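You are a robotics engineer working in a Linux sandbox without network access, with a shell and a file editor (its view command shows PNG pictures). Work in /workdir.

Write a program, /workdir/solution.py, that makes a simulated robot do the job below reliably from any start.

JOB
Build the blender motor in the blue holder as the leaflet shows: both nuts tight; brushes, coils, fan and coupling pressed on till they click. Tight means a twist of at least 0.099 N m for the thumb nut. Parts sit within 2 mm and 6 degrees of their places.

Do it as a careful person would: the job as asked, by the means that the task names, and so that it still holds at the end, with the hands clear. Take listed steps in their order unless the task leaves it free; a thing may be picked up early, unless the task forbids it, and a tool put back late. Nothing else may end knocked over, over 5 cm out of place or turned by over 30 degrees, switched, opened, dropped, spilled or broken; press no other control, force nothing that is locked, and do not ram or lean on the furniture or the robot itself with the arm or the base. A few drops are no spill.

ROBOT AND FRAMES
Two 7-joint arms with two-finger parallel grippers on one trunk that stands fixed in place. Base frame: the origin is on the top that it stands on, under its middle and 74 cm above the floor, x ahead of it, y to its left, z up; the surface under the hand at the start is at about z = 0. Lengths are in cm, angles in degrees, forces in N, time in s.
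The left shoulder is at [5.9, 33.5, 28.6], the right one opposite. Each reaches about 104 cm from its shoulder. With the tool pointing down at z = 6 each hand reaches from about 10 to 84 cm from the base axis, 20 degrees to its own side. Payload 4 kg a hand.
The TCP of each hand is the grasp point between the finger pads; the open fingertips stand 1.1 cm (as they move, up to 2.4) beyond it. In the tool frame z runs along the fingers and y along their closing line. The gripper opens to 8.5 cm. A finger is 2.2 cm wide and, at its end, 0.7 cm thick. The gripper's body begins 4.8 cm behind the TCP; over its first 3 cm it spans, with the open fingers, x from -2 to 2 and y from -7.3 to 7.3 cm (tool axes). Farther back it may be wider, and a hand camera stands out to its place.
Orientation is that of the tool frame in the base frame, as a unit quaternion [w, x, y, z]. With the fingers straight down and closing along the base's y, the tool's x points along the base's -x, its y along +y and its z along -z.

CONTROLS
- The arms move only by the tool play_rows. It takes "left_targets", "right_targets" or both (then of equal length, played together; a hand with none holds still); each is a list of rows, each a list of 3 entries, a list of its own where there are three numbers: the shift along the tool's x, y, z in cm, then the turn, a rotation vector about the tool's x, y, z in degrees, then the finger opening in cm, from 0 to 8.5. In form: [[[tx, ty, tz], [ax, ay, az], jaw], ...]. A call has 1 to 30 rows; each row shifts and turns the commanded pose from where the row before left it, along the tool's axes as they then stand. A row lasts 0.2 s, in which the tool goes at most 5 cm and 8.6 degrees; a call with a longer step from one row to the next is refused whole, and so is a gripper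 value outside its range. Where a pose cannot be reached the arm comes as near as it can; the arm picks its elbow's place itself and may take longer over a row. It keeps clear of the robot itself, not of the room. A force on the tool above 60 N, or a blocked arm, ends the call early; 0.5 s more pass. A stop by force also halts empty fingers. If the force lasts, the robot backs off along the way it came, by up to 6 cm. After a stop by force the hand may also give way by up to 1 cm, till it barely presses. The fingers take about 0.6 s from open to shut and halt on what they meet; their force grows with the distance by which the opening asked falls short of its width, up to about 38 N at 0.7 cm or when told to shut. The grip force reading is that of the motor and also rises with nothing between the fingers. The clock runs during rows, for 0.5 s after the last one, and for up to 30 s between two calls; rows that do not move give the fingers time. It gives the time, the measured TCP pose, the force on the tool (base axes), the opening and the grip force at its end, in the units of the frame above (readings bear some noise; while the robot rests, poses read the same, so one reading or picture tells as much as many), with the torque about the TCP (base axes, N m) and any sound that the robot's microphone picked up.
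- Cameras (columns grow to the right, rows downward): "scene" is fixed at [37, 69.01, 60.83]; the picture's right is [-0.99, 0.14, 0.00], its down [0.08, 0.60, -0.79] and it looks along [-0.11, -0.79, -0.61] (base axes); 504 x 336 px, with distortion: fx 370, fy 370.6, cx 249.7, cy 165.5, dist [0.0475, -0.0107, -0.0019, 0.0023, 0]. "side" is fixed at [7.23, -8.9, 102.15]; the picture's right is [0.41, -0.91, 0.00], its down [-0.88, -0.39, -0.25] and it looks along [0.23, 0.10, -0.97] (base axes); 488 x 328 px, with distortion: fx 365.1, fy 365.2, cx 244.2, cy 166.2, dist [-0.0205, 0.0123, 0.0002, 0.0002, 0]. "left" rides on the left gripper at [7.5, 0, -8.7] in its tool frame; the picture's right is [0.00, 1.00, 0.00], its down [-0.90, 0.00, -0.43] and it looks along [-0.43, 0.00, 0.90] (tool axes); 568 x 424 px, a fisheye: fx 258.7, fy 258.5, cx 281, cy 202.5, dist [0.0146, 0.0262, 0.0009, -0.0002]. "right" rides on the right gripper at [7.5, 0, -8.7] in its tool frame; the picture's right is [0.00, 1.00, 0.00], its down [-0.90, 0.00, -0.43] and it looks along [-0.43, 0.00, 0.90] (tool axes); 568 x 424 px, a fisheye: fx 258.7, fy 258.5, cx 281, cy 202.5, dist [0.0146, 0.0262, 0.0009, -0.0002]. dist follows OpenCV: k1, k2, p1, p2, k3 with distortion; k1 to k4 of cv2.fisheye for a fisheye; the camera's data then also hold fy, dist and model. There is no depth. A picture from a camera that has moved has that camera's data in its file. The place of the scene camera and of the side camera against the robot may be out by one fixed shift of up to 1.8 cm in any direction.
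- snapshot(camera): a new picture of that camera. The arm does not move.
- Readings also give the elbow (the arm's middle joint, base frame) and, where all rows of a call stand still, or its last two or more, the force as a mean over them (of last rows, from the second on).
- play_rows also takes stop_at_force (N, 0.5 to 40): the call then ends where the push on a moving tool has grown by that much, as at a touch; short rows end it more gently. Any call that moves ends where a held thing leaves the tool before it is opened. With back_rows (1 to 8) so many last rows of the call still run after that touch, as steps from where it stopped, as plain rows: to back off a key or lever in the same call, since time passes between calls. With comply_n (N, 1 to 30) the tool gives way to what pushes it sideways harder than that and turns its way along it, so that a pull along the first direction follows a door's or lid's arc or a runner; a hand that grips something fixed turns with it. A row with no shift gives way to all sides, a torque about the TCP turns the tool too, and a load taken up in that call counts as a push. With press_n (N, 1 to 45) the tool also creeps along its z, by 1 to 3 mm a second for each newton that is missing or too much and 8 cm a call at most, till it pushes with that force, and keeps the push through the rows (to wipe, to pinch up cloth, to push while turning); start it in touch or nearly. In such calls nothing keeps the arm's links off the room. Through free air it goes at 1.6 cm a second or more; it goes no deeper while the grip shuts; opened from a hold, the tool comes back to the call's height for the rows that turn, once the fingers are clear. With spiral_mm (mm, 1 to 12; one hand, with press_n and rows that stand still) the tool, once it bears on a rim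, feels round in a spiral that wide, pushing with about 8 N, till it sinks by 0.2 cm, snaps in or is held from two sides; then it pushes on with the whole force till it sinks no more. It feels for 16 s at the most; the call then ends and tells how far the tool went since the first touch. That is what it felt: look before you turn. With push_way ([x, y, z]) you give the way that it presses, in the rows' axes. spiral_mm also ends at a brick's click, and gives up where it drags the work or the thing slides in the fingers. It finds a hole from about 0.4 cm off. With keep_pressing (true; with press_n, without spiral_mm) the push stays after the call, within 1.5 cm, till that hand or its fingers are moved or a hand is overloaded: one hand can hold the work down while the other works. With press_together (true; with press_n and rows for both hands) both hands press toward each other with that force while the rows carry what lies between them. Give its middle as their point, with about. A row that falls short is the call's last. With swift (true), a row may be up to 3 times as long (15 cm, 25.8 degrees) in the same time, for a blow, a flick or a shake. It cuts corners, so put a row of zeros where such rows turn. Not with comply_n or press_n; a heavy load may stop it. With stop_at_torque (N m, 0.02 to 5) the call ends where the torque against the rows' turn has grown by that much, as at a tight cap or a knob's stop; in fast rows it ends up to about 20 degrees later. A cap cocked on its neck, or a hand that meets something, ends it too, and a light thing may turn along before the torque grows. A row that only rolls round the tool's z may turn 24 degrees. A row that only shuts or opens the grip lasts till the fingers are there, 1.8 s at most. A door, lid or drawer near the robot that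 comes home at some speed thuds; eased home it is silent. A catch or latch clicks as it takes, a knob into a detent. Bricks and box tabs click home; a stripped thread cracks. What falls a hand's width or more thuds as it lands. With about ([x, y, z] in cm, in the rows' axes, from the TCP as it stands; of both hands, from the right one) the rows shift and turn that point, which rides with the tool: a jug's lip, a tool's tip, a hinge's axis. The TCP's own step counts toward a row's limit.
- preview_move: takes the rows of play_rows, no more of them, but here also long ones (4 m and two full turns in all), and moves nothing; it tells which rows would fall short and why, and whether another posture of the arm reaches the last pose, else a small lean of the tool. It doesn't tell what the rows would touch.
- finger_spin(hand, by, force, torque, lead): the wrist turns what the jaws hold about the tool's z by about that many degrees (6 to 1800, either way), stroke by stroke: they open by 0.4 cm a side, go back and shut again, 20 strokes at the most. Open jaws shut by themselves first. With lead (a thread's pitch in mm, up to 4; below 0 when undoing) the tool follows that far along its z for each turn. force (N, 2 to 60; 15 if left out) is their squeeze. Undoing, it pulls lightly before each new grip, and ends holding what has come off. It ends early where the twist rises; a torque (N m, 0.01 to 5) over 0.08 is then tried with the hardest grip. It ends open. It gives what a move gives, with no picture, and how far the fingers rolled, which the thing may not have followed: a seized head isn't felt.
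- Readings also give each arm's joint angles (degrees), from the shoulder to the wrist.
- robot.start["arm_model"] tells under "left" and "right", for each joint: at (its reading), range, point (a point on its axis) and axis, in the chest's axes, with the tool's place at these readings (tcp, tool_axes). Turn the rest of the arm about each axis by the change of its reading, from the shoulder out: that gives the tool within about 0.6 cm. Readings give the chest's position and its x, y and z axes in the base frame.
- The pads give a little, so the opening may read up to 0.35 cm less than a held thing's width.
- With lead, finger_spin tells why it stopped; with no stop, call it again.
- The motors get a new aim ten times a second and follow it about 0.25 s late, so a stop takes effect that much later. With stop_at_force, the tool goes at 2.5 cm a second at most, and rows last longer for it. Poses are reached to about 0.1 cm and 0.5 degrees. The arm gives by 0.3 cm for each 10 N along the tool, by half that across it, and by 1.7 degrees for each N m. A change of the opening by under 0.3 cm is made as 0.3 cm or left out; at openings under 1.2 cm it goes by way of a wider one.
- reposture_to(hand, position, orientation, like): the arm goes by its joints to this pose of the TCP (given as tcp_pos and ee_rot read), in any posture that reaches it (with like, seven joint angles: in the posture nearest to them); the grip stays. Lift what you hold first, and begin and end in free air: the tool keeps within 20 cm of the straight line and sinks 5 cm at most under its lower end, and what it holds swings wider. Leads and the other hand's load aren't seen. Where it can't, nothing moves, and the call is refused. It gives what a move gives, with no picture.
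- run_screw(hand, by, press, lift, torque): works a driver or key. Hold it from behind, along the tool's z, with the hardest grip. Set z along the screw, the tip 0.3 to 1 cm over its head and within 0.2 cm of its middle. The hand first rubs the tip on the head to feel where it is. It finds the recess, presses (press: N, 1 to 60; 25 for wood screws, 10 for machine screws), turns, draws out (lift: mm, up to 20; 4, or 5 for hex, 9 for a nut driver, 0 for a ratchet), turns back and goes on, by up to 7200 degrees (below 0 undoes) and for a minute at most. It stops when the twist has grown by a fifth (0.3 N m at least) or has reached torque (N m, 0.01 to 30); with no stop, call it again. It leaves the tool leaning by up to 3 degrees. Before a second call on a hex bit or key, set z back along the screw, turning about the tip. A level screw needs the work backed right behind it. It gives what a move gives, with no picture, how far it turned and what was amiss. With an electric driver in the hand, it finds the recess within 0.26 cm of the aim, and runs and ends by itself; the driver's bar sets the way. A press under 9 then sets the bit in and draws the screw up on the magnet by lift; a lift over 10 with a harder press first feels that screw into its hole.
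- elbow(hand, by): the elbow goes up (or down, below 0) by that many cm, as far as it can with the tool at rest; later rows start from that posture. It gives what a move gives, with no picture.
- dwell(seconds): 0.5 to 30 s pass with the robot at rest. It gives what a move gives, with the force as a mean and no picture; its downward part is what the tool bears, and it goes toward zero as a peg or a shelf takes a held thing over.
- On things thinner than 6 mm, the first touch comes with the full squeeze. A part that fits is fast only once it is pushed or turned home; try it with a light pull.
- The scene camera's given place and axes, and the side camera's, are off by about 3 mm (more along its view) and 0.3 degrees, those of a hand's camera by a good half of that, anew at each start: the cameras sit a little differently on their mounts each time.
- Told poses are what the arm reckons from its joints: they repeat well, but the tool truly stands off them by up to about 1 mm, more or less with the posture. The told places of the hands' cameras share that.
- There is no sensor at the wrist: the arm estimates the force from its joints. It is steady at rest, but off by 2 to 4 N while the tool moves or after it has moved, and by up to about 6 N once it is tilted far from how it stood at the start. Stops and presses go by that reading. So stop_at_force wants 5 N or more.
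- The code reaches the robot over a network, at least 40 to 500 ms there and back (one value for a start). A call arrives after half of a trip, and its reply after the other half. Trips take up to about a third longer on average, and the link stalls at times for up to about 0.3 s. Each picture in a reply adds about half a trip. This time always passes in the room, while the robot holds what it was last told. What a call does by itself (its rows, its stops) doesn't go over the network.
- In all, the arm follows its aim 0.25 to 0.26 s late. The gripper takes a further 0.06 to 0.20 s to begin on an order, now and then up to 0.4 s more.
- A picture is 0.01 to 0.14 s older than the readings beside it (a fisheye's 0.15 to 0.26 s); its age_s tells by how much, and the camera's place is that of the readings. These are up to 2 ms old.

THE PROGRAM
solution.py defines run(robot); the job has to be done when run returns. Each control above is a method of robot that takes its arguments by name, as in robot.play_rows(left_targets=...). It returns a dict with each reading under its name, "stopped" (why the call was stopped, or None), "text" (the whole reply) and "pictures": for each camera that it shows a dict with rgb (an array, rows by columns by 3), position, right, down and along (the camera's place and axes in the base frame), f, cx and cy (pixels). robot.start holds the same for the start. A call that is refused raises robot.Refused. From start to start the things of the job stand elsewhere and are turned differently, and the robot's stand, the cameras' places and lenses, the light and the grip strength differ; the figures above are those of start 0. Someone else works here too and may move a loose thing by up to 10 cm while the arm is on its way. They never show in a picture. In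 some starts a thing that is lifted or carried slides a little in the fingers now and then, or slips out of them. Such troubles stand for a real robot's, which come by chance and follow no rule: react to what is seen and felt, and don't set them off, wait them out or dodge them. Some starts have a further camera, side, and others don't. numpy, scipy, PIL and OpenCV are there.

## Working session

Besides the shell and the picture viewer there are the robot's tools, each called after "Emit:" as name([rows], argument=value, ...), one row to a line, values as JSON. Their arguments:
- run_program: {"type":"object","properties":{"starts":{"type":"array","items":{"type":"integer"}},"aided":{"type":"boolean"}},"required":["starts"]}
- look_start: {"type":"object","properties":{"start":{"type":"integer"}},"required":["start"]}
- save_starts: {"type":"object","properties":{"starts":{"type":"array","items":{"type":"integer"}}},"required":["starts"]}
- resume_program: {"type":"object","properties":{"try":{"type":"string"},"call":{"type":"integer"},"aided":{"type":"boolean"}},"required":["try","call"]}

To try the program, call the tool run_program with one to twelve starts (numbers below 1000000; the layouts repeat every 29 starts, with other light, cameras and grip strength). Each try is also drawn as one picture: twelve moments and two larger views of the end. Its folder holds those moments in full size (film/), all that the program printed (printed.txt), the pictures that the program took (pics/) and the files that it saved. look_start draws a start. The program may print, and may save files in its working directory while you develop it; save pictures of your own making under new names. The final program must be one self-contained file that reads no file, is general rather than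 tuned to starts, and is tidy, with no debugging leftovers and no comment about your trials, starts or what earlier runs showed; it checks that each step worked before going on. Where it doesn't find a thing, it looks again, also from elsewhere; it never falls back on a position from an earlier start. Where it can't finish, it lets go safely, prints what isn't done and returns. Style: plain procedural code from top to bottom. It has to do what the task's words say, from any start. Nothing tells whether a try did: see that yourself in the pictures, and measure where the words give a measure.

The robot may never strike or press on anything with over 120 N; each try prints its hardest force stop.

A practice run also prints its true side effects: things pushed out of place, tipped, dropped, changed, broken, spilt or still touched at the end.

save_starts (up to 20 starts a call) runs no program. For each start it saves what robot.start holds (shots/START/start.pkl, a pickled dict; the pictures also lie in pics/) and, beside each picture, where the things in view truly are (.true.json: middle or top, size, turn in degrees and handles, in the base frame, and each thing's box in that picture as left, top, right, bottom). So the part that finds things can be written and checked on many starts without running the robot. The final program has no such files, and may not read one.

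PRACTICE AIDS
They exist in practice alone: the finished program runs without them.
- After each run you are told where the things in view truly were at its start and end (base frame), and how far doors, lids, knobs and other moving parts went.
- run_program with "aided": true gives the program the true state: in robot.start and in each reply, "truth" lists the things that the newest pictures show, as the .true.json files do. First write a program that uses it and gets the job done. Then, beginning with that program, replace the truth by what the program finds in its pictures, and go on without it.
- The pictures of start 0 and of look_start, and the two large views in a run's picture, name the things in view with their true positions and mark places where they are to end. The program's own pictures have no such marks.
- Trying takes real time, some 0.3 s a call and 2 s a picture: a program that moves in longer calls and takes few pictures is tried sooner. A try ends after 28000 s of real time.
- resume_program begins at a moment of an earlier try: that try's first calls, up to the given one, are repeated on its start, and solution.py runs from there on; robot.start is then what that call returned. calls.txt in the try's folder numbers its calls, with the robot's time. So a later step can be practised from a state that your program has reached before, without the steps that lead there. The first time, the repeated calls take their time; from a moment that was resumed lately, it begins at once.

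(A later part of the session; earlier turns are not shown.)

Emit:
run_program(starts=[319,321,323,324,327,329,332,337,339,343,345,347], aided=true)

```text
start 319: the program ran to its end; ended at 2908 s after 1391 calls; force stops 0; side effects: none; picture: runs/039_start319/film.png
truly, at the start (base frame, cm): wound stator middle [30.7, 28.4, 2.5], turned -88.0 degrees; wound rotor middle [34.5, -0.9, 6.7], turned -100.0 degrees; brush plate middle [31.1, 18.4, 1.3], turned -88.0 degrees; bridge bracket middle [40.2, 28.7, 1.6], turned -88.0 degrees; shaft bearing middle [29.5, -20.1, 0.8], turned -112.0 degrees; long spacer middle [27.1, -26.1, 1.4], turned -112.0 degrees; short spacer middle [24.7, -32.1, 0.9], turned -112.0 degrees; shaft bearing middle [35.2, -22.4, 0.8], turned -112.0 degrees; long spacer middle [32.8, -28.4, 1.4], turned -112.0 degrees; short spacer middle [30.4, -34.4, 0.9], turned -112.0 degrees; thumb nut middle [41.0, -24.6, 1.1], turned -112.0 degrees; carbon brush middle [35.2, -23.4, 1.8], turned -96.0 degrees; choke coil middle [15.9, 12.8, 0.6], turned 3.0 degrees; thumb nut middle [38.6, -30.7, 1.1], turned -112.0 degrees; carbon brush middle [8.8, 23.5, 0.6], turned 125.0 degrees; choke coil middle [10.3, 1.5, 0.6], turned -176.0 degrees
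truly, at the end (base frame, cm): wound stator middle [25.0, 0.0, 4.4], turned -91.0 degrees; wound rotor middle [25.0, 0.0, 6.8], turned -152.0 degrees; brush plate middle [25.1, 0.1, 6.9], turned 90.0 degrees; bridge bracket middle [25.1, 0.1, 8.2], turned 89.0 degrees; shaft bearing middle [25.1, 0.0, 1.5], turned -121.0 degrees; long spacer middle [25.0, -2.2, 2.1], turned -122.0 degrees; short spacer middle [25.0, -2.2, 6.2], turned 127.0 degrees; shaft bearing middle [25.0, 0.0, 9.4], turned -150.0 degrees; long spacer middle [25.1, 2.2, 2.1], turned -122.0 degrees; short spacer middle [25.1, 2.3, 6.2], turned -46.0 degrees; thumb nut middle [25.0, -2.2, 9.7], turned 158.0 degrees; carbon brush middle [26.9, 0.0, 7.4], turned 90.0 degrees; choke coil middle [22.9, 0.1, 9.5], turned -98.0 degrees; thumb nut middle [25.0, 2.3, 9.7], turned 160.0 degrees; carbon brush middle [23.2, 0.1, 7.4], turned -91.0 degrees; choke coil middle [27.2, 0.0, 9.5], turned 1.0 degrees
Trying again, because the short spacer slipped out.
Trying again, because the rotor slipped out.
Trying again, because the plate slipped out.
Trying again, because the fan slipped out.
Trying again, because the coupling slipped out.
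The motor is built.

start 321: the program ran to its end; ended at 4009 s after 2132 calls; force stops 0; side effects: none; picture: runs/039_start321/film.png
truly, at the start (base frame, cm): wound stator middle [81.1, 2.0, 2.5], turned 180.0 degrees; wound rotor middle [50.6, -3.1, 6.7], turned -174.0 degrees; brush plate middle [71.1, 2.1, 1.3], turned 180.0 degrees; bridge bracket middle [81.1, -7.5, 1.6], turned 180.0 degrees; shaft bearing middle [30.3, 10.6, 0.8], turned 147.0 degrees; long spacer middle [24.8, 14.1, 1.4], turned 147.0 degrees; short spacer middle [19.3, 17.6, 0.9], turned 147.0 degrees; shaft bearing middle [26.9, 5.3, 0.8], turned 147.0 degrees; long spacer middle [21.4, 8.9, 1.4], turned 147.0 degrees; short spacer middle [16.0, 12.4, 0.9], turned 147.0 degrees; thumb nut middle [23.6, 0.1, 1.1], turned 147.0 degrees; carbon brush middle [52.4, -14.3, 0.6], turned 64.0 degrees; choke coil middle [33.4, 5.3, 0.6], turned -44.0 degrees; thumb nut middle [18.1, 3.6, 1.1], turned 147.0 degrees; carbon brush middle [39.6, -12.0, 0.6], turned 180.0 degrees; choke coil middle [61.2, 14.3, 0.6], turned -130.0 degrees
truly, at the end (base frame, cm): wound stator middle [50.1, 5.0, 4.4], turned 0.0 degrees; wound rotor middle [50.0, 5.0, 6.8], turned -138.0 degrees; brush plate middle [50.1, 5.0, 6.9], turned -180.0 degrees; bridge bracket middle [50.0, 5.0, 8.2], turned 0.0 degrees; shaft bearing middle [50.0, 5.0, 1.5], turned 91.0 degrees; long spacer middle [52.3, 5.0, 2.1], turned 129.0 degrees; shaft bearing middle [50.0, 5.0, 9.4], turned 89.0 degrees; long spacer middle [47.8, 5.0, 2.1], turned 144.0 degrees; thumb nut middle [52.3, 5.0, 9.7], turned 171.0 degrees; carbon brush middle [50.1, 3.2, 7.4], turned 0.0 degrees; choke coil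 middle [50.0, 2.9, 9.5], turned -119.0 degrees; thumb nut middle [47.8, 5.0, 9.7], turned 16.0 degrees; carbon brush middle [50.1, 6.9, 7.4], turned 0.0 degrees; choke coil middle [50.0, 7.2, 9.5], turned 12.0 degrees; cooling fan middle [50.0, 5.0, 11.4], turned -180.0 degrees; star coupling middle [50.0, 5.0, 12.9], turned 105.0 degrees
Trying again, because the long spacer slipped out.
Trying again, because the rotor slipped out.
Trying again, because the bridge slipped out.
Trying again, because the bearing is not where it was.
Trying again, because the coil slipped out.
Trying again, because the coil did not go in.
Trying again, because the coil did not go in.
Trying again, because the coil did not go in.
Trying again, because the coil did not go in.
Trying again, because the coil did not go in.
Trying again, because the fingers did not get hold of the coil.
The motor is built.

start 323: the program ran to its end; ended at 4771 s after 2074 calls; force stops 0; side effects: none; picture: runs/039_start323/film.png
truly, at the start (base frame, cm): wound stator middle [29.1, 34.3, 2.5], turned -118.0 degrees; wound rotor middle [38.8, -0.6, 6.7], turned -86.0 degrees; brush plate middle [24.3, 25.5, 1.3], turned -118.0 degrees; bridge bracket middle [37.4, 29.7, 1.6], turned -118.0 degrees; shaft bearing middle [24.0, -19.0, 0.8], turned -106.0 degrees; long spacer middle [22.2, -25.3, 1.4], turned -106.0 degrees; short spacer middle [20.4, -31.5, 0.9], turned -106.0 degrees; shaft bearing middle [30.0, -20.7, 0.8], turned -106.0 degrees; long spacer middle [28.2, -27.0, 1.4], turned -106.0 degrees; short spacer middle [26.4, -33.2, 0.9], turned -106.0 degrees; thumb nut middle [35.9, -22.4, 1.1], turned -106.0 degrees; carbon brush middle [14.3, 9.5, 0.6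], turned 175.0 degrees; choke coil middle [33.2, -21.2, 1.0], turned 151.0 degrees; thumb nut middle [34.1, -28.7, 1.1], turned -106.0 degrees; carbon brush middle [20.4, 6.8, 0.6], turned 123.0 degrees; choke coil middle [45.6, 2.1, 0.6], turned -148.0 degrees
truly, at the end (base frame, cm): wound stator middle [25.1, 0.0, 4.4], turned 89.0 degrees; wound rotor middle [25.0, 0.0, 6.8], turned -141.0 degrees; brush plate middle [25.1, 0.0, 6.9], turned 89.0 degrees; bridge bracket middle [25.1, 0.0, 8.2], turned -91.0 degrees; shaft bearing middle [25.0, 0.0, 1.5], turned -101.0 degrees; long spacer middle [25.0, -2.2, 2.1], turned -116.0 degrees; short spacer middle [25.0, -2.2, 6.2], turned -32.0 degrees; shaft bearing middle [25.0, 0.0, 9.4], turned -92.0 degrees; long spacer middle [25.1, 2.3, 2.1], turned -108.0 degrees; short spacer middle [25.1, 2.3, 6.2], turned -31.0 degrees; thumb nut middle [25.0, -2.2, 9.7], turned -28.0 degrees; carbon brush middle [26.9, 0.0, 7.4], turned 89.0 degrees; choke coil middle [22.9, 0.0, 9.7], turned 91.0 degrees; thumb nut middle [25.1, 2.3, 9.7], turned -27.0 degrees; carbon brush middle [23.2, 0.1, 7.4], turned 89.0 degrees; choke coil middle [27.2, 0.0, 9.5], turned -44.0 degrees
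Trying again, because the long spacer slipped out.
Trying again, because the stator slipped out.
Trying again, because the rotor slipped out.
Trying again, because the brush slipped out.
Trying again, because the bearing slipped out.
Trying again, because the coil slipped out.
Trying again, because the coil slipped out.
Not done: no coil was found; the coil is not fitted; the fan is not fitted; the coupling is not fitted

start 324: the program ran to its end; ended at 3111 s after 1593 calls; force stops 0; side effects: none; picture: runs/039_start324/film.png
truly, at the start (base frame, cm): wound stator middle [81.7, 10.9, 2.5], turned -165.0 degrees; wound rotor middle [50.4, -9.8, 6.7], turned -167.0 degrees; brush plate middle [72.0, 8.3, 1.3], turned -165.0 degrees; bridge bracket middle [84.1, 1.7, 1.6], turned -165.0 degrees; shaft bearing middle [29.8, 10.1, 0.8], turned 174.0 degrees; long spacer middle [23.4, 10.7, 1.4], turned 174.0 degrees; short spacer middle [16.9, 11.4, 0.9], turned 174.0 degrees; shaft bearing middle [29.2, 3.9, 0.8], turned 174.0 degrees; long spacer middle [22.7, 4.6, 1.4], turned 174.0 degrees; short spacer middle [16.3, 5.2, 0.9], turned 174.0 degrees; thumb nut middle [28.6, -2.3, 1.1], turned 174.0 degrees; carbon brush middle [70.4, 1.0, 1.0], turned 96.0 degrees; choke coil middle [20.4, -1.3, 1.0], turned 10.0 degrees; thumb nut middle [22.1, -1.6, 1.1], turned 174.0 degrees; carbon brush middle [66.8, 9.3, 1.2], turned 105.0 degrees; choke coil middle [21.5, -17.4, 0.6], turned -100.0 degrees
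truly, at the end (base frame, cm): wound stator middle [50.0, 5.0, 4.4], turned 0.0 degrees; wound rotor middle [50.1, 5.0, 6.8], turned -143.0 degrees; brush plate middle [50.1, 5.0, 6.9], turned 180.0 degrees; bridge bracket middle [70.0, 8.2, 2.0], turned -175.0 degrees; shaft bearing middle [50.1, 5.0, 1.5], turned 119.0 degrees; long spacer middle [52.3, 5.0, 2.1], turned 142.0 degrees; shaft bearing middle [29.2, 3.9, 0.8], turned 174.0 degrees; long spacer middle [47.8, 5.0, 2.1], turned 77.0 degrees; thumb nut middle [28.6, -2.3, 1.1], turned 174.0 degrees; carbon brush middle [50.1, 6.9, 7.4], turned 179.0 degrees; choke coil middle [20.4, -1.3, 1.0], turned 10.0 degrees; thumb nut middle [22.1, -1.6, 1.1], turned 174.0 degrees; carbon brush middle [50.1, 3.2, 7.4], turned -180.0 degrees; choke coil middle [21.5, -17.4, 0.6], turned -100.0 degrees; cooling fan middle [77.2, 0.5, 0.9], turned -163.0 degrees; star coupling middle [15.6, -0.9, 1.3], turned 174.0 degrees
Trying again, because the bearing slipped out.
Trying again, because the long spacer slipped out.
Trying again, because the stator slipped out.
Trying again, because the fingers did not get hold of the stator.
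Trying again, because the fingers did not get hold of the stator.
Trying again, because the fingers did not get hold of the stator.
Trying again, because the fingers did not get hold of the stator.
Trying again, because the fingers did not get hold of the stator.
Trying again, because something near the brush has moved.
Trying again, because the short spacer slipped out.
Trying again, because the rotor slipped out.
Trying again, because the plate slipped out.
Trying again, because the brush is not where it was.
Trying again, because the bridge slipped out.
Not done: no bridge was found; the bridge is not fitted; the bearing is not fitted; the nut is not fitted; the nut is not fitted; the coil is not fitted; the coil is not fitted; the fan is not fitted; the coupling is not fitted

start 327: the program ran to its end; ended at 3930 s after 2105 calls; force stops 0; side effects: none; picture: runs/039_start327/film.png
truly, at the start (base frame, cm): wound stator middle [80.5, 17.8, 2.5], turned 174.0 degrees; wound rotor middle [51.1, -0.9, 6.7], turned -179.0 degrees; brush plate middle [70.6, 18.8, 1.3], turned 174.0 degrees; bridge bracket middle [79.6, 8.4, 1.6], turned 174.0 degrees; shaft bearing middle [24.8, 13.6, 0.8], turned -156.0 degrees; long spacer middle [18.9, 10.9, 1.4], turned -156.0 degrees; short spacer middle [12.9, 8.3, 0.9], turned -156.0 degrees; shaft bearing middle [27.3, 7.9, 0.8], turned -156.0 degrees; long spacer middle [21.4, 5.3, 1.4], turned -156.0 degrees; short spacer middle [15.4, 2.6, 0.9], turned -156.0 degrees; thumb nut middle [29.8, 2.2, 1.1], turned -156.0 degrees; carbon brush middle [22.3, 10.2, 1.0], turned -160.0 degrees; choke coil middle [73.8, 15.3, 1.0], turned -114.0 degrees; thumb nut middle [23.9, -0.4, 1.1],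 turned -156.0 degrees; carbon brush middle [41.1, 15.0, 0.6], turned 125.0 degrees; choke coil middle [17.0, -6.8, 1.0], turned -9.0 degrees
truly, at the end (base frame, cm): wound stator middle [50.0, 9.9, 4.4], turned -180.0 degrees; wound rotor middle [50.0, 10.0, 6.8], turned -164.0 degrees; brush plate middle [50.0, 9.9, 6.9], turned 0.0 degrees; bridge bracket middle [50.0, 9.9, 8.2], turned 180.0 degrees; shaft bearing middle [50.0, 9.9, 9.4], turned 180.0 degrees; long spacer middle [52.3, 9.9, 2.1], turned 167.0 degrees; shaft bearing middle [50.0, 10.0, 1.5], turned 149.0 degrees; thumb nut middle [47.8, 10.0, 9.7], turned 98.0 degrees; carbon brush middle [50.0, 11.8, 7.4], turned 0.0 degrees; choke coil middle [50.0, 7.8, 9.5], turned 34.0 degrees; thumb nut middle [52.3, 10.0, 9.7], turned -161.0 degrees; choke coil middle [50.1, 12.1, 9.7], turned 121.0 degrees; cooling fan middle [69.7, 9.3, 0.9], turned 174.0 degrees; star coupling middle [18.0, -3.1, 1.3], turned -156.0 degrees
Trying again, because the long spacer slipped out.
Trying again, because the short spacer slipped out.
Trying again, because the plate slipped out.
Trying again, because the brush slipped out.
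Trying again, because the bridge slipped out.
Trying again, because the coil slipped out.
Trying again, because the coil slipped out.
Trying again, because there is no way to take the coil.
Trying again, because there is no way to take the coil.
Trying again, because there is no way to take the coil.
Not done: no coil was found; the coil is not fitted; the fan is not fitted; the coupling is not fitted

start 329: the program ran to its end; ended at 3131 s after 1494 calls; force stops 0; side effects: none; picture: runs/039_start329/film.png
truly, at the start (base frame, cm): wound stator middle [26.4, 28.6, 2.5], turned -91.0 degrees; wound rotor middle [37.5, 0.0, 6.7], turned -84.0 degrees; brush plate middle [26.1, 18.6, 1.3], turned -91.0 degrees; bridge bracket middle [35.9, 28.4, 1.6], turned -91.0 degrees; shaft bearing middle [29.6, -20.2, 0.8], turned -105.0 degrees; long spacer middle [28.0, -26.5, 1.4], turned -105.0 degrees; short spacer middle [26.3, -32.8, 0.9], turned -105.0 degrees; shaft bearing middle [35.6, -21.8, 0.8], turned -105.0 degrees; long spacer middle [33.9, -28.1, 1.4], turned -105.0 degrees; short spacer middle [32.2, -34.4, 0.9], turned -105.0 degrees; thumb nut middle [41.6, -23.5, 1.1], turned -105.0 degrees; carbon brush middle [29.9, 41.1, 0.6], turned 77.0 degrees; choke coil middle [44.8, 2.7, 0.6], turned -32.0 degrees; thumb nut middle [39.9, -29.7, 1.1], turned -105.0 degrees; carbon brush middle [44.6, 9.9, 0.6], turned -29.0 degrees; choke coil middle [41.6, -26.8, 1.0], turned 110.0 degrees
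truly, at the end (base frame, cm): wound stator middle [25.0, 0.0, 4.4], turned -89.0 degrees; wound rotor middle [25.0, 0.0, 6.8], turned -59.0 degrees; brush plate middle [25.0, 0.0, 6.9], turned 91.0 degrees; bridge bracket middle [25.0, 0.0, 8.2], turned 91.0 degrees; shaft bearing middle [25.0, 0.0, 1.5], turned -111.0 degrees; long spacer middle [25.1, -2.2, 2.1], turned -148.0 degrees; short spacer middle [25.0, 2.2, 6.2], turned -29.0 degrees; shaft bearing middle [25.0, 0.0, 9.4], turned -119.0 degrees; long spacer middle [25.0, 2.3, 2.1], turned -88.0 degrees; short spacer middle [25.1, -2.3, 6.2], turned -60.0 degrees; thumb nut middle [25.0, 2.3, 9.7], turned 169.0 degrees; carbon brush middle [26.9, 0.1, 7.4], turned 92.0 degrees; choke coil middle [22.8, 0.0, 9.5], turned 72.0 degrees; thumb nut middle [25.1, -2.2, 9.7], turned -174.0 degrees; carbon brush middle [23.2, 0.0, 7.4], turned 91.0 degrees; choke coil middle [27.1, 0.1, 9.5], turned -90.0 degrees
Trying again, because the bearing slipped out.
Trying again, because the fingers did not get hold of the long spacer.
Trying again, because the long spacer slipped out.
Trying again, because the stator slipped out.
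Trying again, because the rotor slipped out.
Trying again, because the plate lies otherwise than it seemed.
Trying again, because the coupling slipped out.
The motor is built.

start 332: the program ran to its end; ended at 2697 s after 1309 calls; force stops 0; side effects: none; picture: runs/039_start332/film.png
truly, at the start (base frame, cm): wound stator middle [84.1, 9.0, 2.5], turned -179.0 degrees; wound rotor middle [53.8, 2.3, 6.7], turned 180.0 degrees; brush plate middle [74.1, 8.8, 1.3], turned -179.0 degrees; bridge bracket middle [84.4, -0.5, 1.6], turned -179.0 degrees; shaft bearing middle [37.0, 10.2, 0.8], turned 180.0 degrees; long spacer middle [30.5, 10.2, 1.4], turned -180.0 degrees; short spacer middle [24.0, 10.2, 0.9], turned -180.0 degrees; shaft bearing middle [37.0, 4.0, 0.8], turned 180.0 degrees; long spacer middle [30.5, 4.0, 1.4], turned -180.0 degrees; short spacer middle [24.0, 4.0, 0.9], turned -180.0 degrees; thumb nut middle [37.0, -2.2, 1.1], turned -180.0 degrees; carbon brush middle [62.5, 21.4, 0.6], turned 75.0 degrees; choke coil middle [28.3, -10.0, 0.6], turned -13.0 degrees; thumb nut middle [30.5, -2.2, 1.1], turned -180.0 degrees; carbon brush middle [49.2, 13.3, 1.2], turned 143.0 degrees; choke coil middle [20.3, -12.4, 0.6], turned -179.0 degrees
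truly, at the end (base frame, cm): wound stator middle [55.1, 10.0, 4.4], turned 179.0 degrees; wound rotor middle [55.0, 10.0, 6.8], turned -176.0 degrees; brush plate middle [55.1, 10.0, 6.9], turned 180.0 degrees; bridge bracket middle [55.1, 9.9, 8.2], turned 179.0 degrees; shaft bearing middle [55.0, 10.0, 1.5], turned 137.0 degrees; long spacer middle [52.8, 10.0, 2.1], turned 132.0 degrees; short spacer middle [52.8, 10.0, 6.2], turned -165.0 degrees; shaft bearing middle [55.1, 10.0, 9.4], turned -158.0 degrees; long spacer middle [57.3, 10.0, 2.1], turned 170.0 degrees; thumb nut middle [52.8, 10.0, 9.7], turned 174.0 degrees; carbon brush middle [55.1, 11.8, 7.4], turned -1.0 degrees; choke coil middle [55.0, 7.8, 9.5], turned -60.0 degrees; thumb nut middle [57.3, 10.0, 9.7], turned 177.0 degrees; carbon brush middle [55.0, 8.1, 7.4], turned -1.0 degrees; choke coil middle [55.1, 12.1, 9.5], turned 4.0 degrees; cooling fan middle [55.0, 10.0, 11.4], turned 150.0 degrees
Trying again, because the long spacer slipped out.
Trying again, because the brush slipped out.
Trying again, because the fingers did not get hold of the brush.
Trying again, because there is no way to take the brush.
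Trying again, because the coil slipped out.
The motor is built.

start 337: the program ran to its end; ended at 2841 s after 1438 calls; force stops 0; side effects: none; picture: runs/039_start337/film.png
truly, at the start (base frame, cm): wound stator middle [87.8, 15.6, 2.5], turned 162.0 degrees; wound rotor middle [53.8, -1.7, 6.7], turned -180.0 degrees; brush plate middle [78.3, 18.7, 1.3], turned 162.0 degrees; bridge bracket middle [84.8, 6.6, 1.6], turned 162.0 degrees; shaft bearing middle [31.5, 17.3, 0.8], turned -166.0 degrees; long spacer middle [25.1, 15.7, 1.4], turned -166.0 degrees; short spacer middle [18.8, 14.1, 0.9], turned -166.0 degrees; shaft bearing middle [32.9, 11.2, 0.8], turned -166.0 degrees; long spacer middle [26.6, 9.7, 1.4], turned -166.0 degrees; short spacer middle [20.3, 8.1, 0.9], turned -166.0 degrees; thumb nut middle [34.4, 5.2, 1.1], turned -166.0 degrees; carbon brush middle [41.6, -9.6, 0.6], turned -117.0 degrees; choke coil middle [34.3, -13.4, 0.6], turned 43.0 degrees; thumb nut middle [28.1, 3.7, 1.1], turned -166.0 degrees; carbon brush middle [47.8, 7.5, 0.8], turned 157.0 degrees; choke coil middle [55.6, 3.3, 0.6], turned -7.0 degrees
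truly, at the end (base frame, cm): wound stator middle [55.0, 9.9, 4.4], turned 179.0 degrees; wound rotor middle [55.0, 10.0, 6.8], turned -166.0 degrees; brush plate middle [55.1, 10.0, 6.9], turned -1.0 degrees; bridge bracket middle [55.0, 9.9, 8.2], turned 179.0 degrees; shaft bearing middle [55.0, 10.0, 9.4], turned 179.0 degrees; long spacer middle [57.3, 9.9, 2.1], turned 179.0 degrees; short spacer middle [57.3, 9.9, 6.2], turned -166.0 degrees; shaft bearing middle [55.0, 10.0, 1.5], turned 150.0 degrees; long spacer middle [52.8, 10.0, 2.1], turned 169.0 degrees; short spacer middle [52.8, 10.0, 6.2], turned -148.0 degrees; thumb nut middle [52.8, 10.0, 9.7], turned -164.0 degrees; carbon brush middle [55.0, 8.1, 7.4], turned 0.0 degrees; choke coil middle [55.1, 12.1, 9.5], turned 6.0 degrees; thumb nut middle [57.3, 10.0, 9.7], turned 87.0 degrees; carbon brush middle [55.1, 11.8, 7.4], turned 179.0 degrees; choke coil middle [55.0, 7.8, 9.5], turned 165.0 degrees
Trying again, because the bearing slipped out.
Trying again, because the stator slipped out.
Trying again, because the plate slipped out.
Trying again, because something near the bridge has moved.
Trying again, because the coil slipped out.
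Trying again, because the coupling slipped out.
The motor is built.

start 339: the program ran to its end; ended at 1623 s after 915 calls; force stops 0; side effects: none; picture: runs/039_start339/film.png
truly, at the start (base frame, cm): wound stator middle [78.9, 11.2, 2.5], turned 161.0 degrees; wound rotor middle [46.1, -4.5, 6.7], turned 179.0 degrees; brush plate middle [69.5, 14.5, 1.3], turned 161.0 degrees; bridge bracket middle [75.8, 2.2, 1.6], turned 161.0 degrees; shaft bearing middle [25.6, 10.1, 0.8], turned -167.0 degrees; long spacer middle [19.3, 8.6, 1.4], turned -167.0 degrees; short spacer middle [13.0, 7.1, 0.9], turned -167.0 degrees; shaft bearing middle [27.0, 4.0, 0.8], turned -167.0 degrees; long spacer middle [20.7, 2.6, 1.4], turned -167.0 degrees; short spacer middle [14.4, 1.1, 0.9], turned -167.0 degrees; thumb nut middle [28.4, -2.0, 1.1], turned -167.0 degrees; carbon brush middle [72.4, -9.2, 0.6], turned -7.0 degrees; choke coil middle [38.7, 18.4, 0.6], turned -149.0 degrees; thumb nut middle [22.1, -3.5, 1.1], turned -167.0 degrees; carbon brush middle [73.1, 12.7, 1.0], turned -90.0 degrees; choke coil middle [2.3, 13.2, 0.6], turned 67.0 degrees
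truly, at the end (base frame, cm): wound stator middle [45.0, 10.0, 4.4], turned 0.0 degrees; wound rotor middle [44.7, 10.7, 8.9], turned 178.0 degrees; brush plate middle [69.5, 14.5, 1.3], turned 161.0 degrees; bridge bracket middle [75.8, 2.2, 1.6], turned 161.0 degrees; shaft bearing middle [25.6, 10.1, 0.8], turned -167.0 degrees; long spacer middle [47.3, 10.0, 2.1], turned 141.0 degrees; short spacer middle [47.3, 10.0, 6.2], turned 145.0 degrees; shaft bearing middle [45.0, 10.0, 1.5], turned 135.0 degrees; thumb nut middle [28.4, -2.0, 1.1], turned -167.0 degrees; carbon brush middle [72.4, -9.2, 0.6], turned -7.0 degrees; choke coil middle [38.7, 18.4, 0.6], turned -149.0 degrees; thumb nut middle [22.1, -3.5, 1.1], turned -167.0 degrees; carbon brush middle [73.1, 12.7, 1.0], turned -108.0 degrees; choke coil middle [2.3, 13.2, 0.6], turned 67.0 degrees; cooling fan middle [66.4, 5.5, 0.9], turned 161.0 degrees; star coupling middle [15.8, -5.0, 1.3], turned -167.0 degrees
Trying again, because the short spacer slipped out.
Trying again, because the rotor slipped out.
Not done: no rotor was found; the rotor is not fitted; the plate is not fitted; the brush is not fitted; the brush is not fitted; the bridge is not fitted; the bearing is not fitted; the nut is not fitted; the nut is not fitted; the coil is not fitted; the coil is not fitted; the fan is not fitted; the coupling is not fitted

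start 343: the program ran to its end; ended at 3352 s after 1666 calls; force stops 0; side effects: none; picture: runs/039_start343/film.png
truly, at the start (base frame, cm): wound stator middle [21.5, 28.5, 2.5], turned -92.0 degrees; wound rotor middle [33.2, -6.3, 6.7], turned -88.0 degrees; brush plate middle [21.1, 18.6, 1.3], turned -92.0 degrees; bridge bracket middle [31.0, 28.2, 1.6], turned -92.0 degrees; shaft bearing middle [20.0, -25.6, 0.8], turned -90.0 degrees; long spacer middle [20.0, -32.1, 1.4], turned -90.0 degrees; short spacer middle [19.9, -38.6, 0.9], turned -90.0 degrees; shaft bearing middle [26.2, -25.6, 0.8], turned -90.0 degrees; long spacer middle [26.2, -32.1, 1.4], turned -90.0 degrees; short spacer middle [26.1, -38.6, 0.9], turned -90.0 degrees; thumb nut middle [32.4, -25.6, 1.1], turned -90.0 degrees; carbon brush middle [11.8, -2.1, 0.6], turned 138.0 degrees; choke coil middle [26.9, -8.0, 0.6], turned 14.0 degrees; thumb nut middle [32.4, -32.1, 1.1], turned -90.0 degrees; carbon brush middle [18.6, -15.3, 0.6], turned 35.0 degrees; choke coil middle [10.1, -6.5, 0.6], turned 37.0 degrees
truly, at the end (base frame, cm): wound stator middle [20.0, -5.0, 4.4], turned -90.0 degrees; wound rotor middle [20.0, -5.0, 6.8], turned -117.0 degrees; brush plate middle [20.0, -5.0, 6.9], turned 90.0 degrees; bridge bracket middle [20.0, -5.0, 8.2], turned 90.0 degrees; long spacer middle [20.0, -2.8, 2.1], turned -81.0 degrees; short spacer middle [20.0, -2.8, 6.2], turned 134.0 degrees; long spacer middle [20.0, -7.3, 2.1], turned 157.0 degrees; short spacer middle [20.0, -7.2, 6.2], turned 179.0 degrees; thumb nut middle [20.0, -7.2, 9.7], turned 120.0 degrees; carbon brush middle [18.1, -5.0, 7.4], turned -90.0 degrees; choke coil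 middle [17.8, -5.0, 9.5], turned -76.0 degrees; thumb nut middle [20.0, -2.7, 9.7], turned -126.0 degrees; carbon brush middle [21.8, -5.0, 7.4], turned 90.0 degrees; choke coil middle [22.1, -5.0, 9.5], turned 90.0 degrees; cooling fan middle [20.0, -5.0, 11.4], turned -97.0 degrees; star coupling middle [20.0, -5.0, 12.9], turned 90.0 degrees
Trying again, because the long spacer slipped out.
Trying again, because the plate slipped out.
Trying again, because the brush slipped out.
Trying again, because the brush slipped out.
Trying again, because the nut slipped out.
Trying again, because the nut slipped out.
Trying again, because the nut slipped out.
Trying again, because the coil slipped out.
Trying again, because the fan slipped out.
The motor is built.

start 345: the program ran to its end; ended at 2857 s after 1390 calls; force stops 0; side effects: none; picture: runs/039_start345/film.png
truly, at the start (base frame, cm): wound stator middle [25.7, 27.3, 2.5], turned -94.0 degrees; wound rotor middle [36.6, -4.6, 6.7], turned -92.0 degrees; brush plate middle [25.0, 17.3, 1.3], turned -94.0 degrees; bridge bracket middle [35.2, 26.7, 1.6], turned -94.0 degrees; shaft bearing middle [23.8, -25.5, 0.8], turned -88.0 degrees; long spacer middle [24.0, -32.0, 1.4], turned -88.0 degrees; short spacer middle [24.2, -38.5, 0.9], turned -88.0 degrees; shaft bearing middle [30.0, -25.3, 0.8], turned -88.0 degrees; long spacer middle [30.2, -31.8, 1.4], turned -88.0 degrees; short spacer middle [30.4, -38.3, 0.9], turned -88.0 degrees; thumb nut middle [36.2, -25.1, 1.1], turned -88.0 degrees; carbon brush middle [4.9, 8.0, 0.6], turned 131.0 degrees; choke coil middle [34.0, -31.7, 1.0], turned -113.0 degrees; thumb nut middle [36.4, -31.6, 1.1], turned -88.0 degrees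; carbon brush middle [24.8, 19.3, 2.1], turned 121.0 degrees; choke coil middle [5.8, -14.8, 0.6], turned 81.0 degrees
truly, at the end (base frame, cm): wound stator middle [20.1, -5.0, 4.4], turned -91.0 degrees; wound rotor middle [20.0, -5.1, 6.8], turned -122.0 degrees; brush plate middle [20.0, -5.1, 6.9], turned -91.0 degrees; bridge bracket middle [20.0, -5.0, 8.2], turned -91.0 degrees; shaft bearing middle [20.0, -5.1, 1.5], turned -89.0 degrees; long spacer middle [20.1, -2.8, 2.1], turned -83.0 degrees; short spacer middle [20.1, -2.8, 6.2], turned 135.0 degrees; shaft bearing middle [20.0, -5.1, 9.4], turned -61.0 degrees; long spacer middle [20.0, -7.3, 2.1], turned -82.0 degrees; short spacer middle [20.0, -7.3, 6.2], turned -11.0 degrees; thumb nut middle [20.1, -2.8, 9.7], turned -126.0 degrees; carbon brush middle [21.9, -5.1, 7.4], turned 88.0 degrees; choke coil middle [17.8, -5.0, 9.7], turned 121.0 degrees; thumb nut middle [20.0, -7.3, 9.7], turned 156.0 degrees; carbon brush middle [18.2, -5.0, 7.4], turned -91.0 degrees; choke coil middle [22.1, -5.1, 9.5], turned 66.0 degrees
Trying again, because the short spacer is not where it was.
Trying again, because the rotor slipped out.
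Trying again, because the coupling slipped out.
The motor is built.

start 347: the program ran to its end; ended at 2776 s after 1482 calls; force stops 0; side effects: none; picture: runs/039_start347/film.png
truly, at the start (base frame, cm): wound stator middle [75.4, 11.6, 2.5], turned -153.0 degrees; wound rotor middle [45.3, 0.0, 6.7], turned -178.0 degrees; brush plate middle [66.5, 7.0, 1.3], turned -153.0 degrees; bridge bracket middle [79.7, 3.1, 1.6], turned -153.0 degrees; shaft bearing middle [24.8, 7.7, 0.8], turned -178.0 degrees; long spacer middle [18.3, 7.4, 1.4], turned -178.0 degrees; short spacer middle [11.8, 7.2, 0.9], turned -178.0 degrees; shaft bearing middle [25.0, 1.5, 0.8], turned -178.0 degrees; long spacer middle [18.5, 1.2, 1.4], turned -178.0 degrees; short spacer middle [12.0, 1.0, 0.9], turned -178.0 degrees; thumb nut middle [25.2, -4.7, 1.1], turned -178.0 degrees; carbon brush middle [44.4, 22.9, 0.6], turned -87.0 degrees; choke coil middle [19.7, 18.3, 0.6], turned 151.0 degrees; thumb nut middle [18.7, -5.0, 1.1], turned -178.0 degrees; carbon brush middle [48.9, -5.3, 0.6], turned -119.0 degrees; choke coil middle [53.1, -8.0, 0.6], turned -162.0 degrees
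truly, at the end (base frame, cm): wound stator middle [45.0, 10.0, 4.4], turned -1.0 degrees; wound rotor middle [45.0, 10.0, 6.8], turned -167.0 degrees; brush plate middle [45.0, 10.0, 6.9], turned -1.0 degrees; bridge bracket middle [45.0, 10.0, 8.2], turned 178.0 degrees; shaft bearing middle [45.0, 10.0, 1.5], turned 119.0 degrees; long spacer middle [47.3, 10.0, 2.1], turned 141.0 degrees; shaft bearing middle [45.0, 10.0, 9.4], turned 148.0 degrees; long spacer middle [42.8, 10.1, 2.1], turned 142.0 degrees; short spacer middle [42.8, 10.1, 6.2], turned -122.0 degrees; thumb nut middle [47.3, 9.9, 9.7], turned -170.0 degrees; carbon brush middle [44.9, 8.2, 7.4], turned 179.0 degrees; choke coil middle [44.9, 7.9, 9.5], turned 101.0 degrees; thumb nut middle [42.8, 10.1, 9.7], turned -154.0 degrees; carbon brush middle [45.0, 11.9, 7.4], turned -2.0 degrees; choke coil middle [45.1, 12.2, 9.5], turned -7.0 degrees; cooling fan middle [45.0, 10.0, 11.4], turned -121.0 degrees
Trying again, because the stator slipped out.
Trying again, because the plate is not where it was.
Trying again, because there is no way to take the stator.
Trying again, because the brush slipped out.
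Trying again, because the fan slipped out.
Trying again, because the coupling slipped out.
The motor is built.
```

```bash
cd /workdir; cp /tmp/solution_038.py /workdir/solution.py; ls; ls dev; wc -l solution.py dev/m*.py; ls runs | tail -30
```

```text
__pycache__
dev
pics
runs
shots
solution.py
start0
all.py
an.py
b1.py
b2.py
b3.py
b4.py
b5.py
b6.py
b7.py
b8.py
ba.py
br.sh
c1.py
c10.py
c2.py
c3.py
c4.py
c5.py
c6.py
c7.py
c8.py
c9.py
d_log.py
dbg.py
e1.py
e2.py
e3.py
e4.py
e5.py
ends.py
ex1.py
ex2.py
ex3.py
ex4.py
ex5.py
ex6.py
f.sh
f1.py
f2.py
f3.py
f4.py
f5.py
f6.py
f7.py
fin.sh
k1.py
kin0.py
leaf.py
lg.sh
lib0.py
lint.py
m1_geom.py
m2_shapes.py
m3_parts.py
m4_fit.py
m5_arm.py
m6_find.py
m7_grasp.py
m8_look.py
m9_job.py
mk.sh
mount11.npy
p1.py
p2.py
p3.py
r1.py
r2.py
r3.py
r4.py
sub.py
t1.py
t2.py
t3.py
t4.py
t5.py
t6.py
t7.py
t8.py
v.py
x1.py
x2.py
x_drag.py
x_drop.py
  1894 solution.py
    97 dev/m1_geom.py
   121 dev/m2_shapes.py
   138 dev/m3_parts.py
   119 dev/m4_fit.py
   343 dev/m5_arm.py
   332 dev/m6_find.py
   219 dev/m7_grasp.py
   174 dev/m8_look.py
   391 dev/m9_job.py
  3828 total
037_start267
037_start268
037_start269
037_start272
037_start284
037_start288
038_start290
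038_start291
038_start292
038_start293
038_start299
038_start300
038_start302
038_start303
038_start304
038_start305
038_start306
038_start307
039_start319
039_start321
039_start323
039_start324
039_start327
039_start329
039_start332
039_start337
039_start339
039_start343
039_start345
039_start347
```

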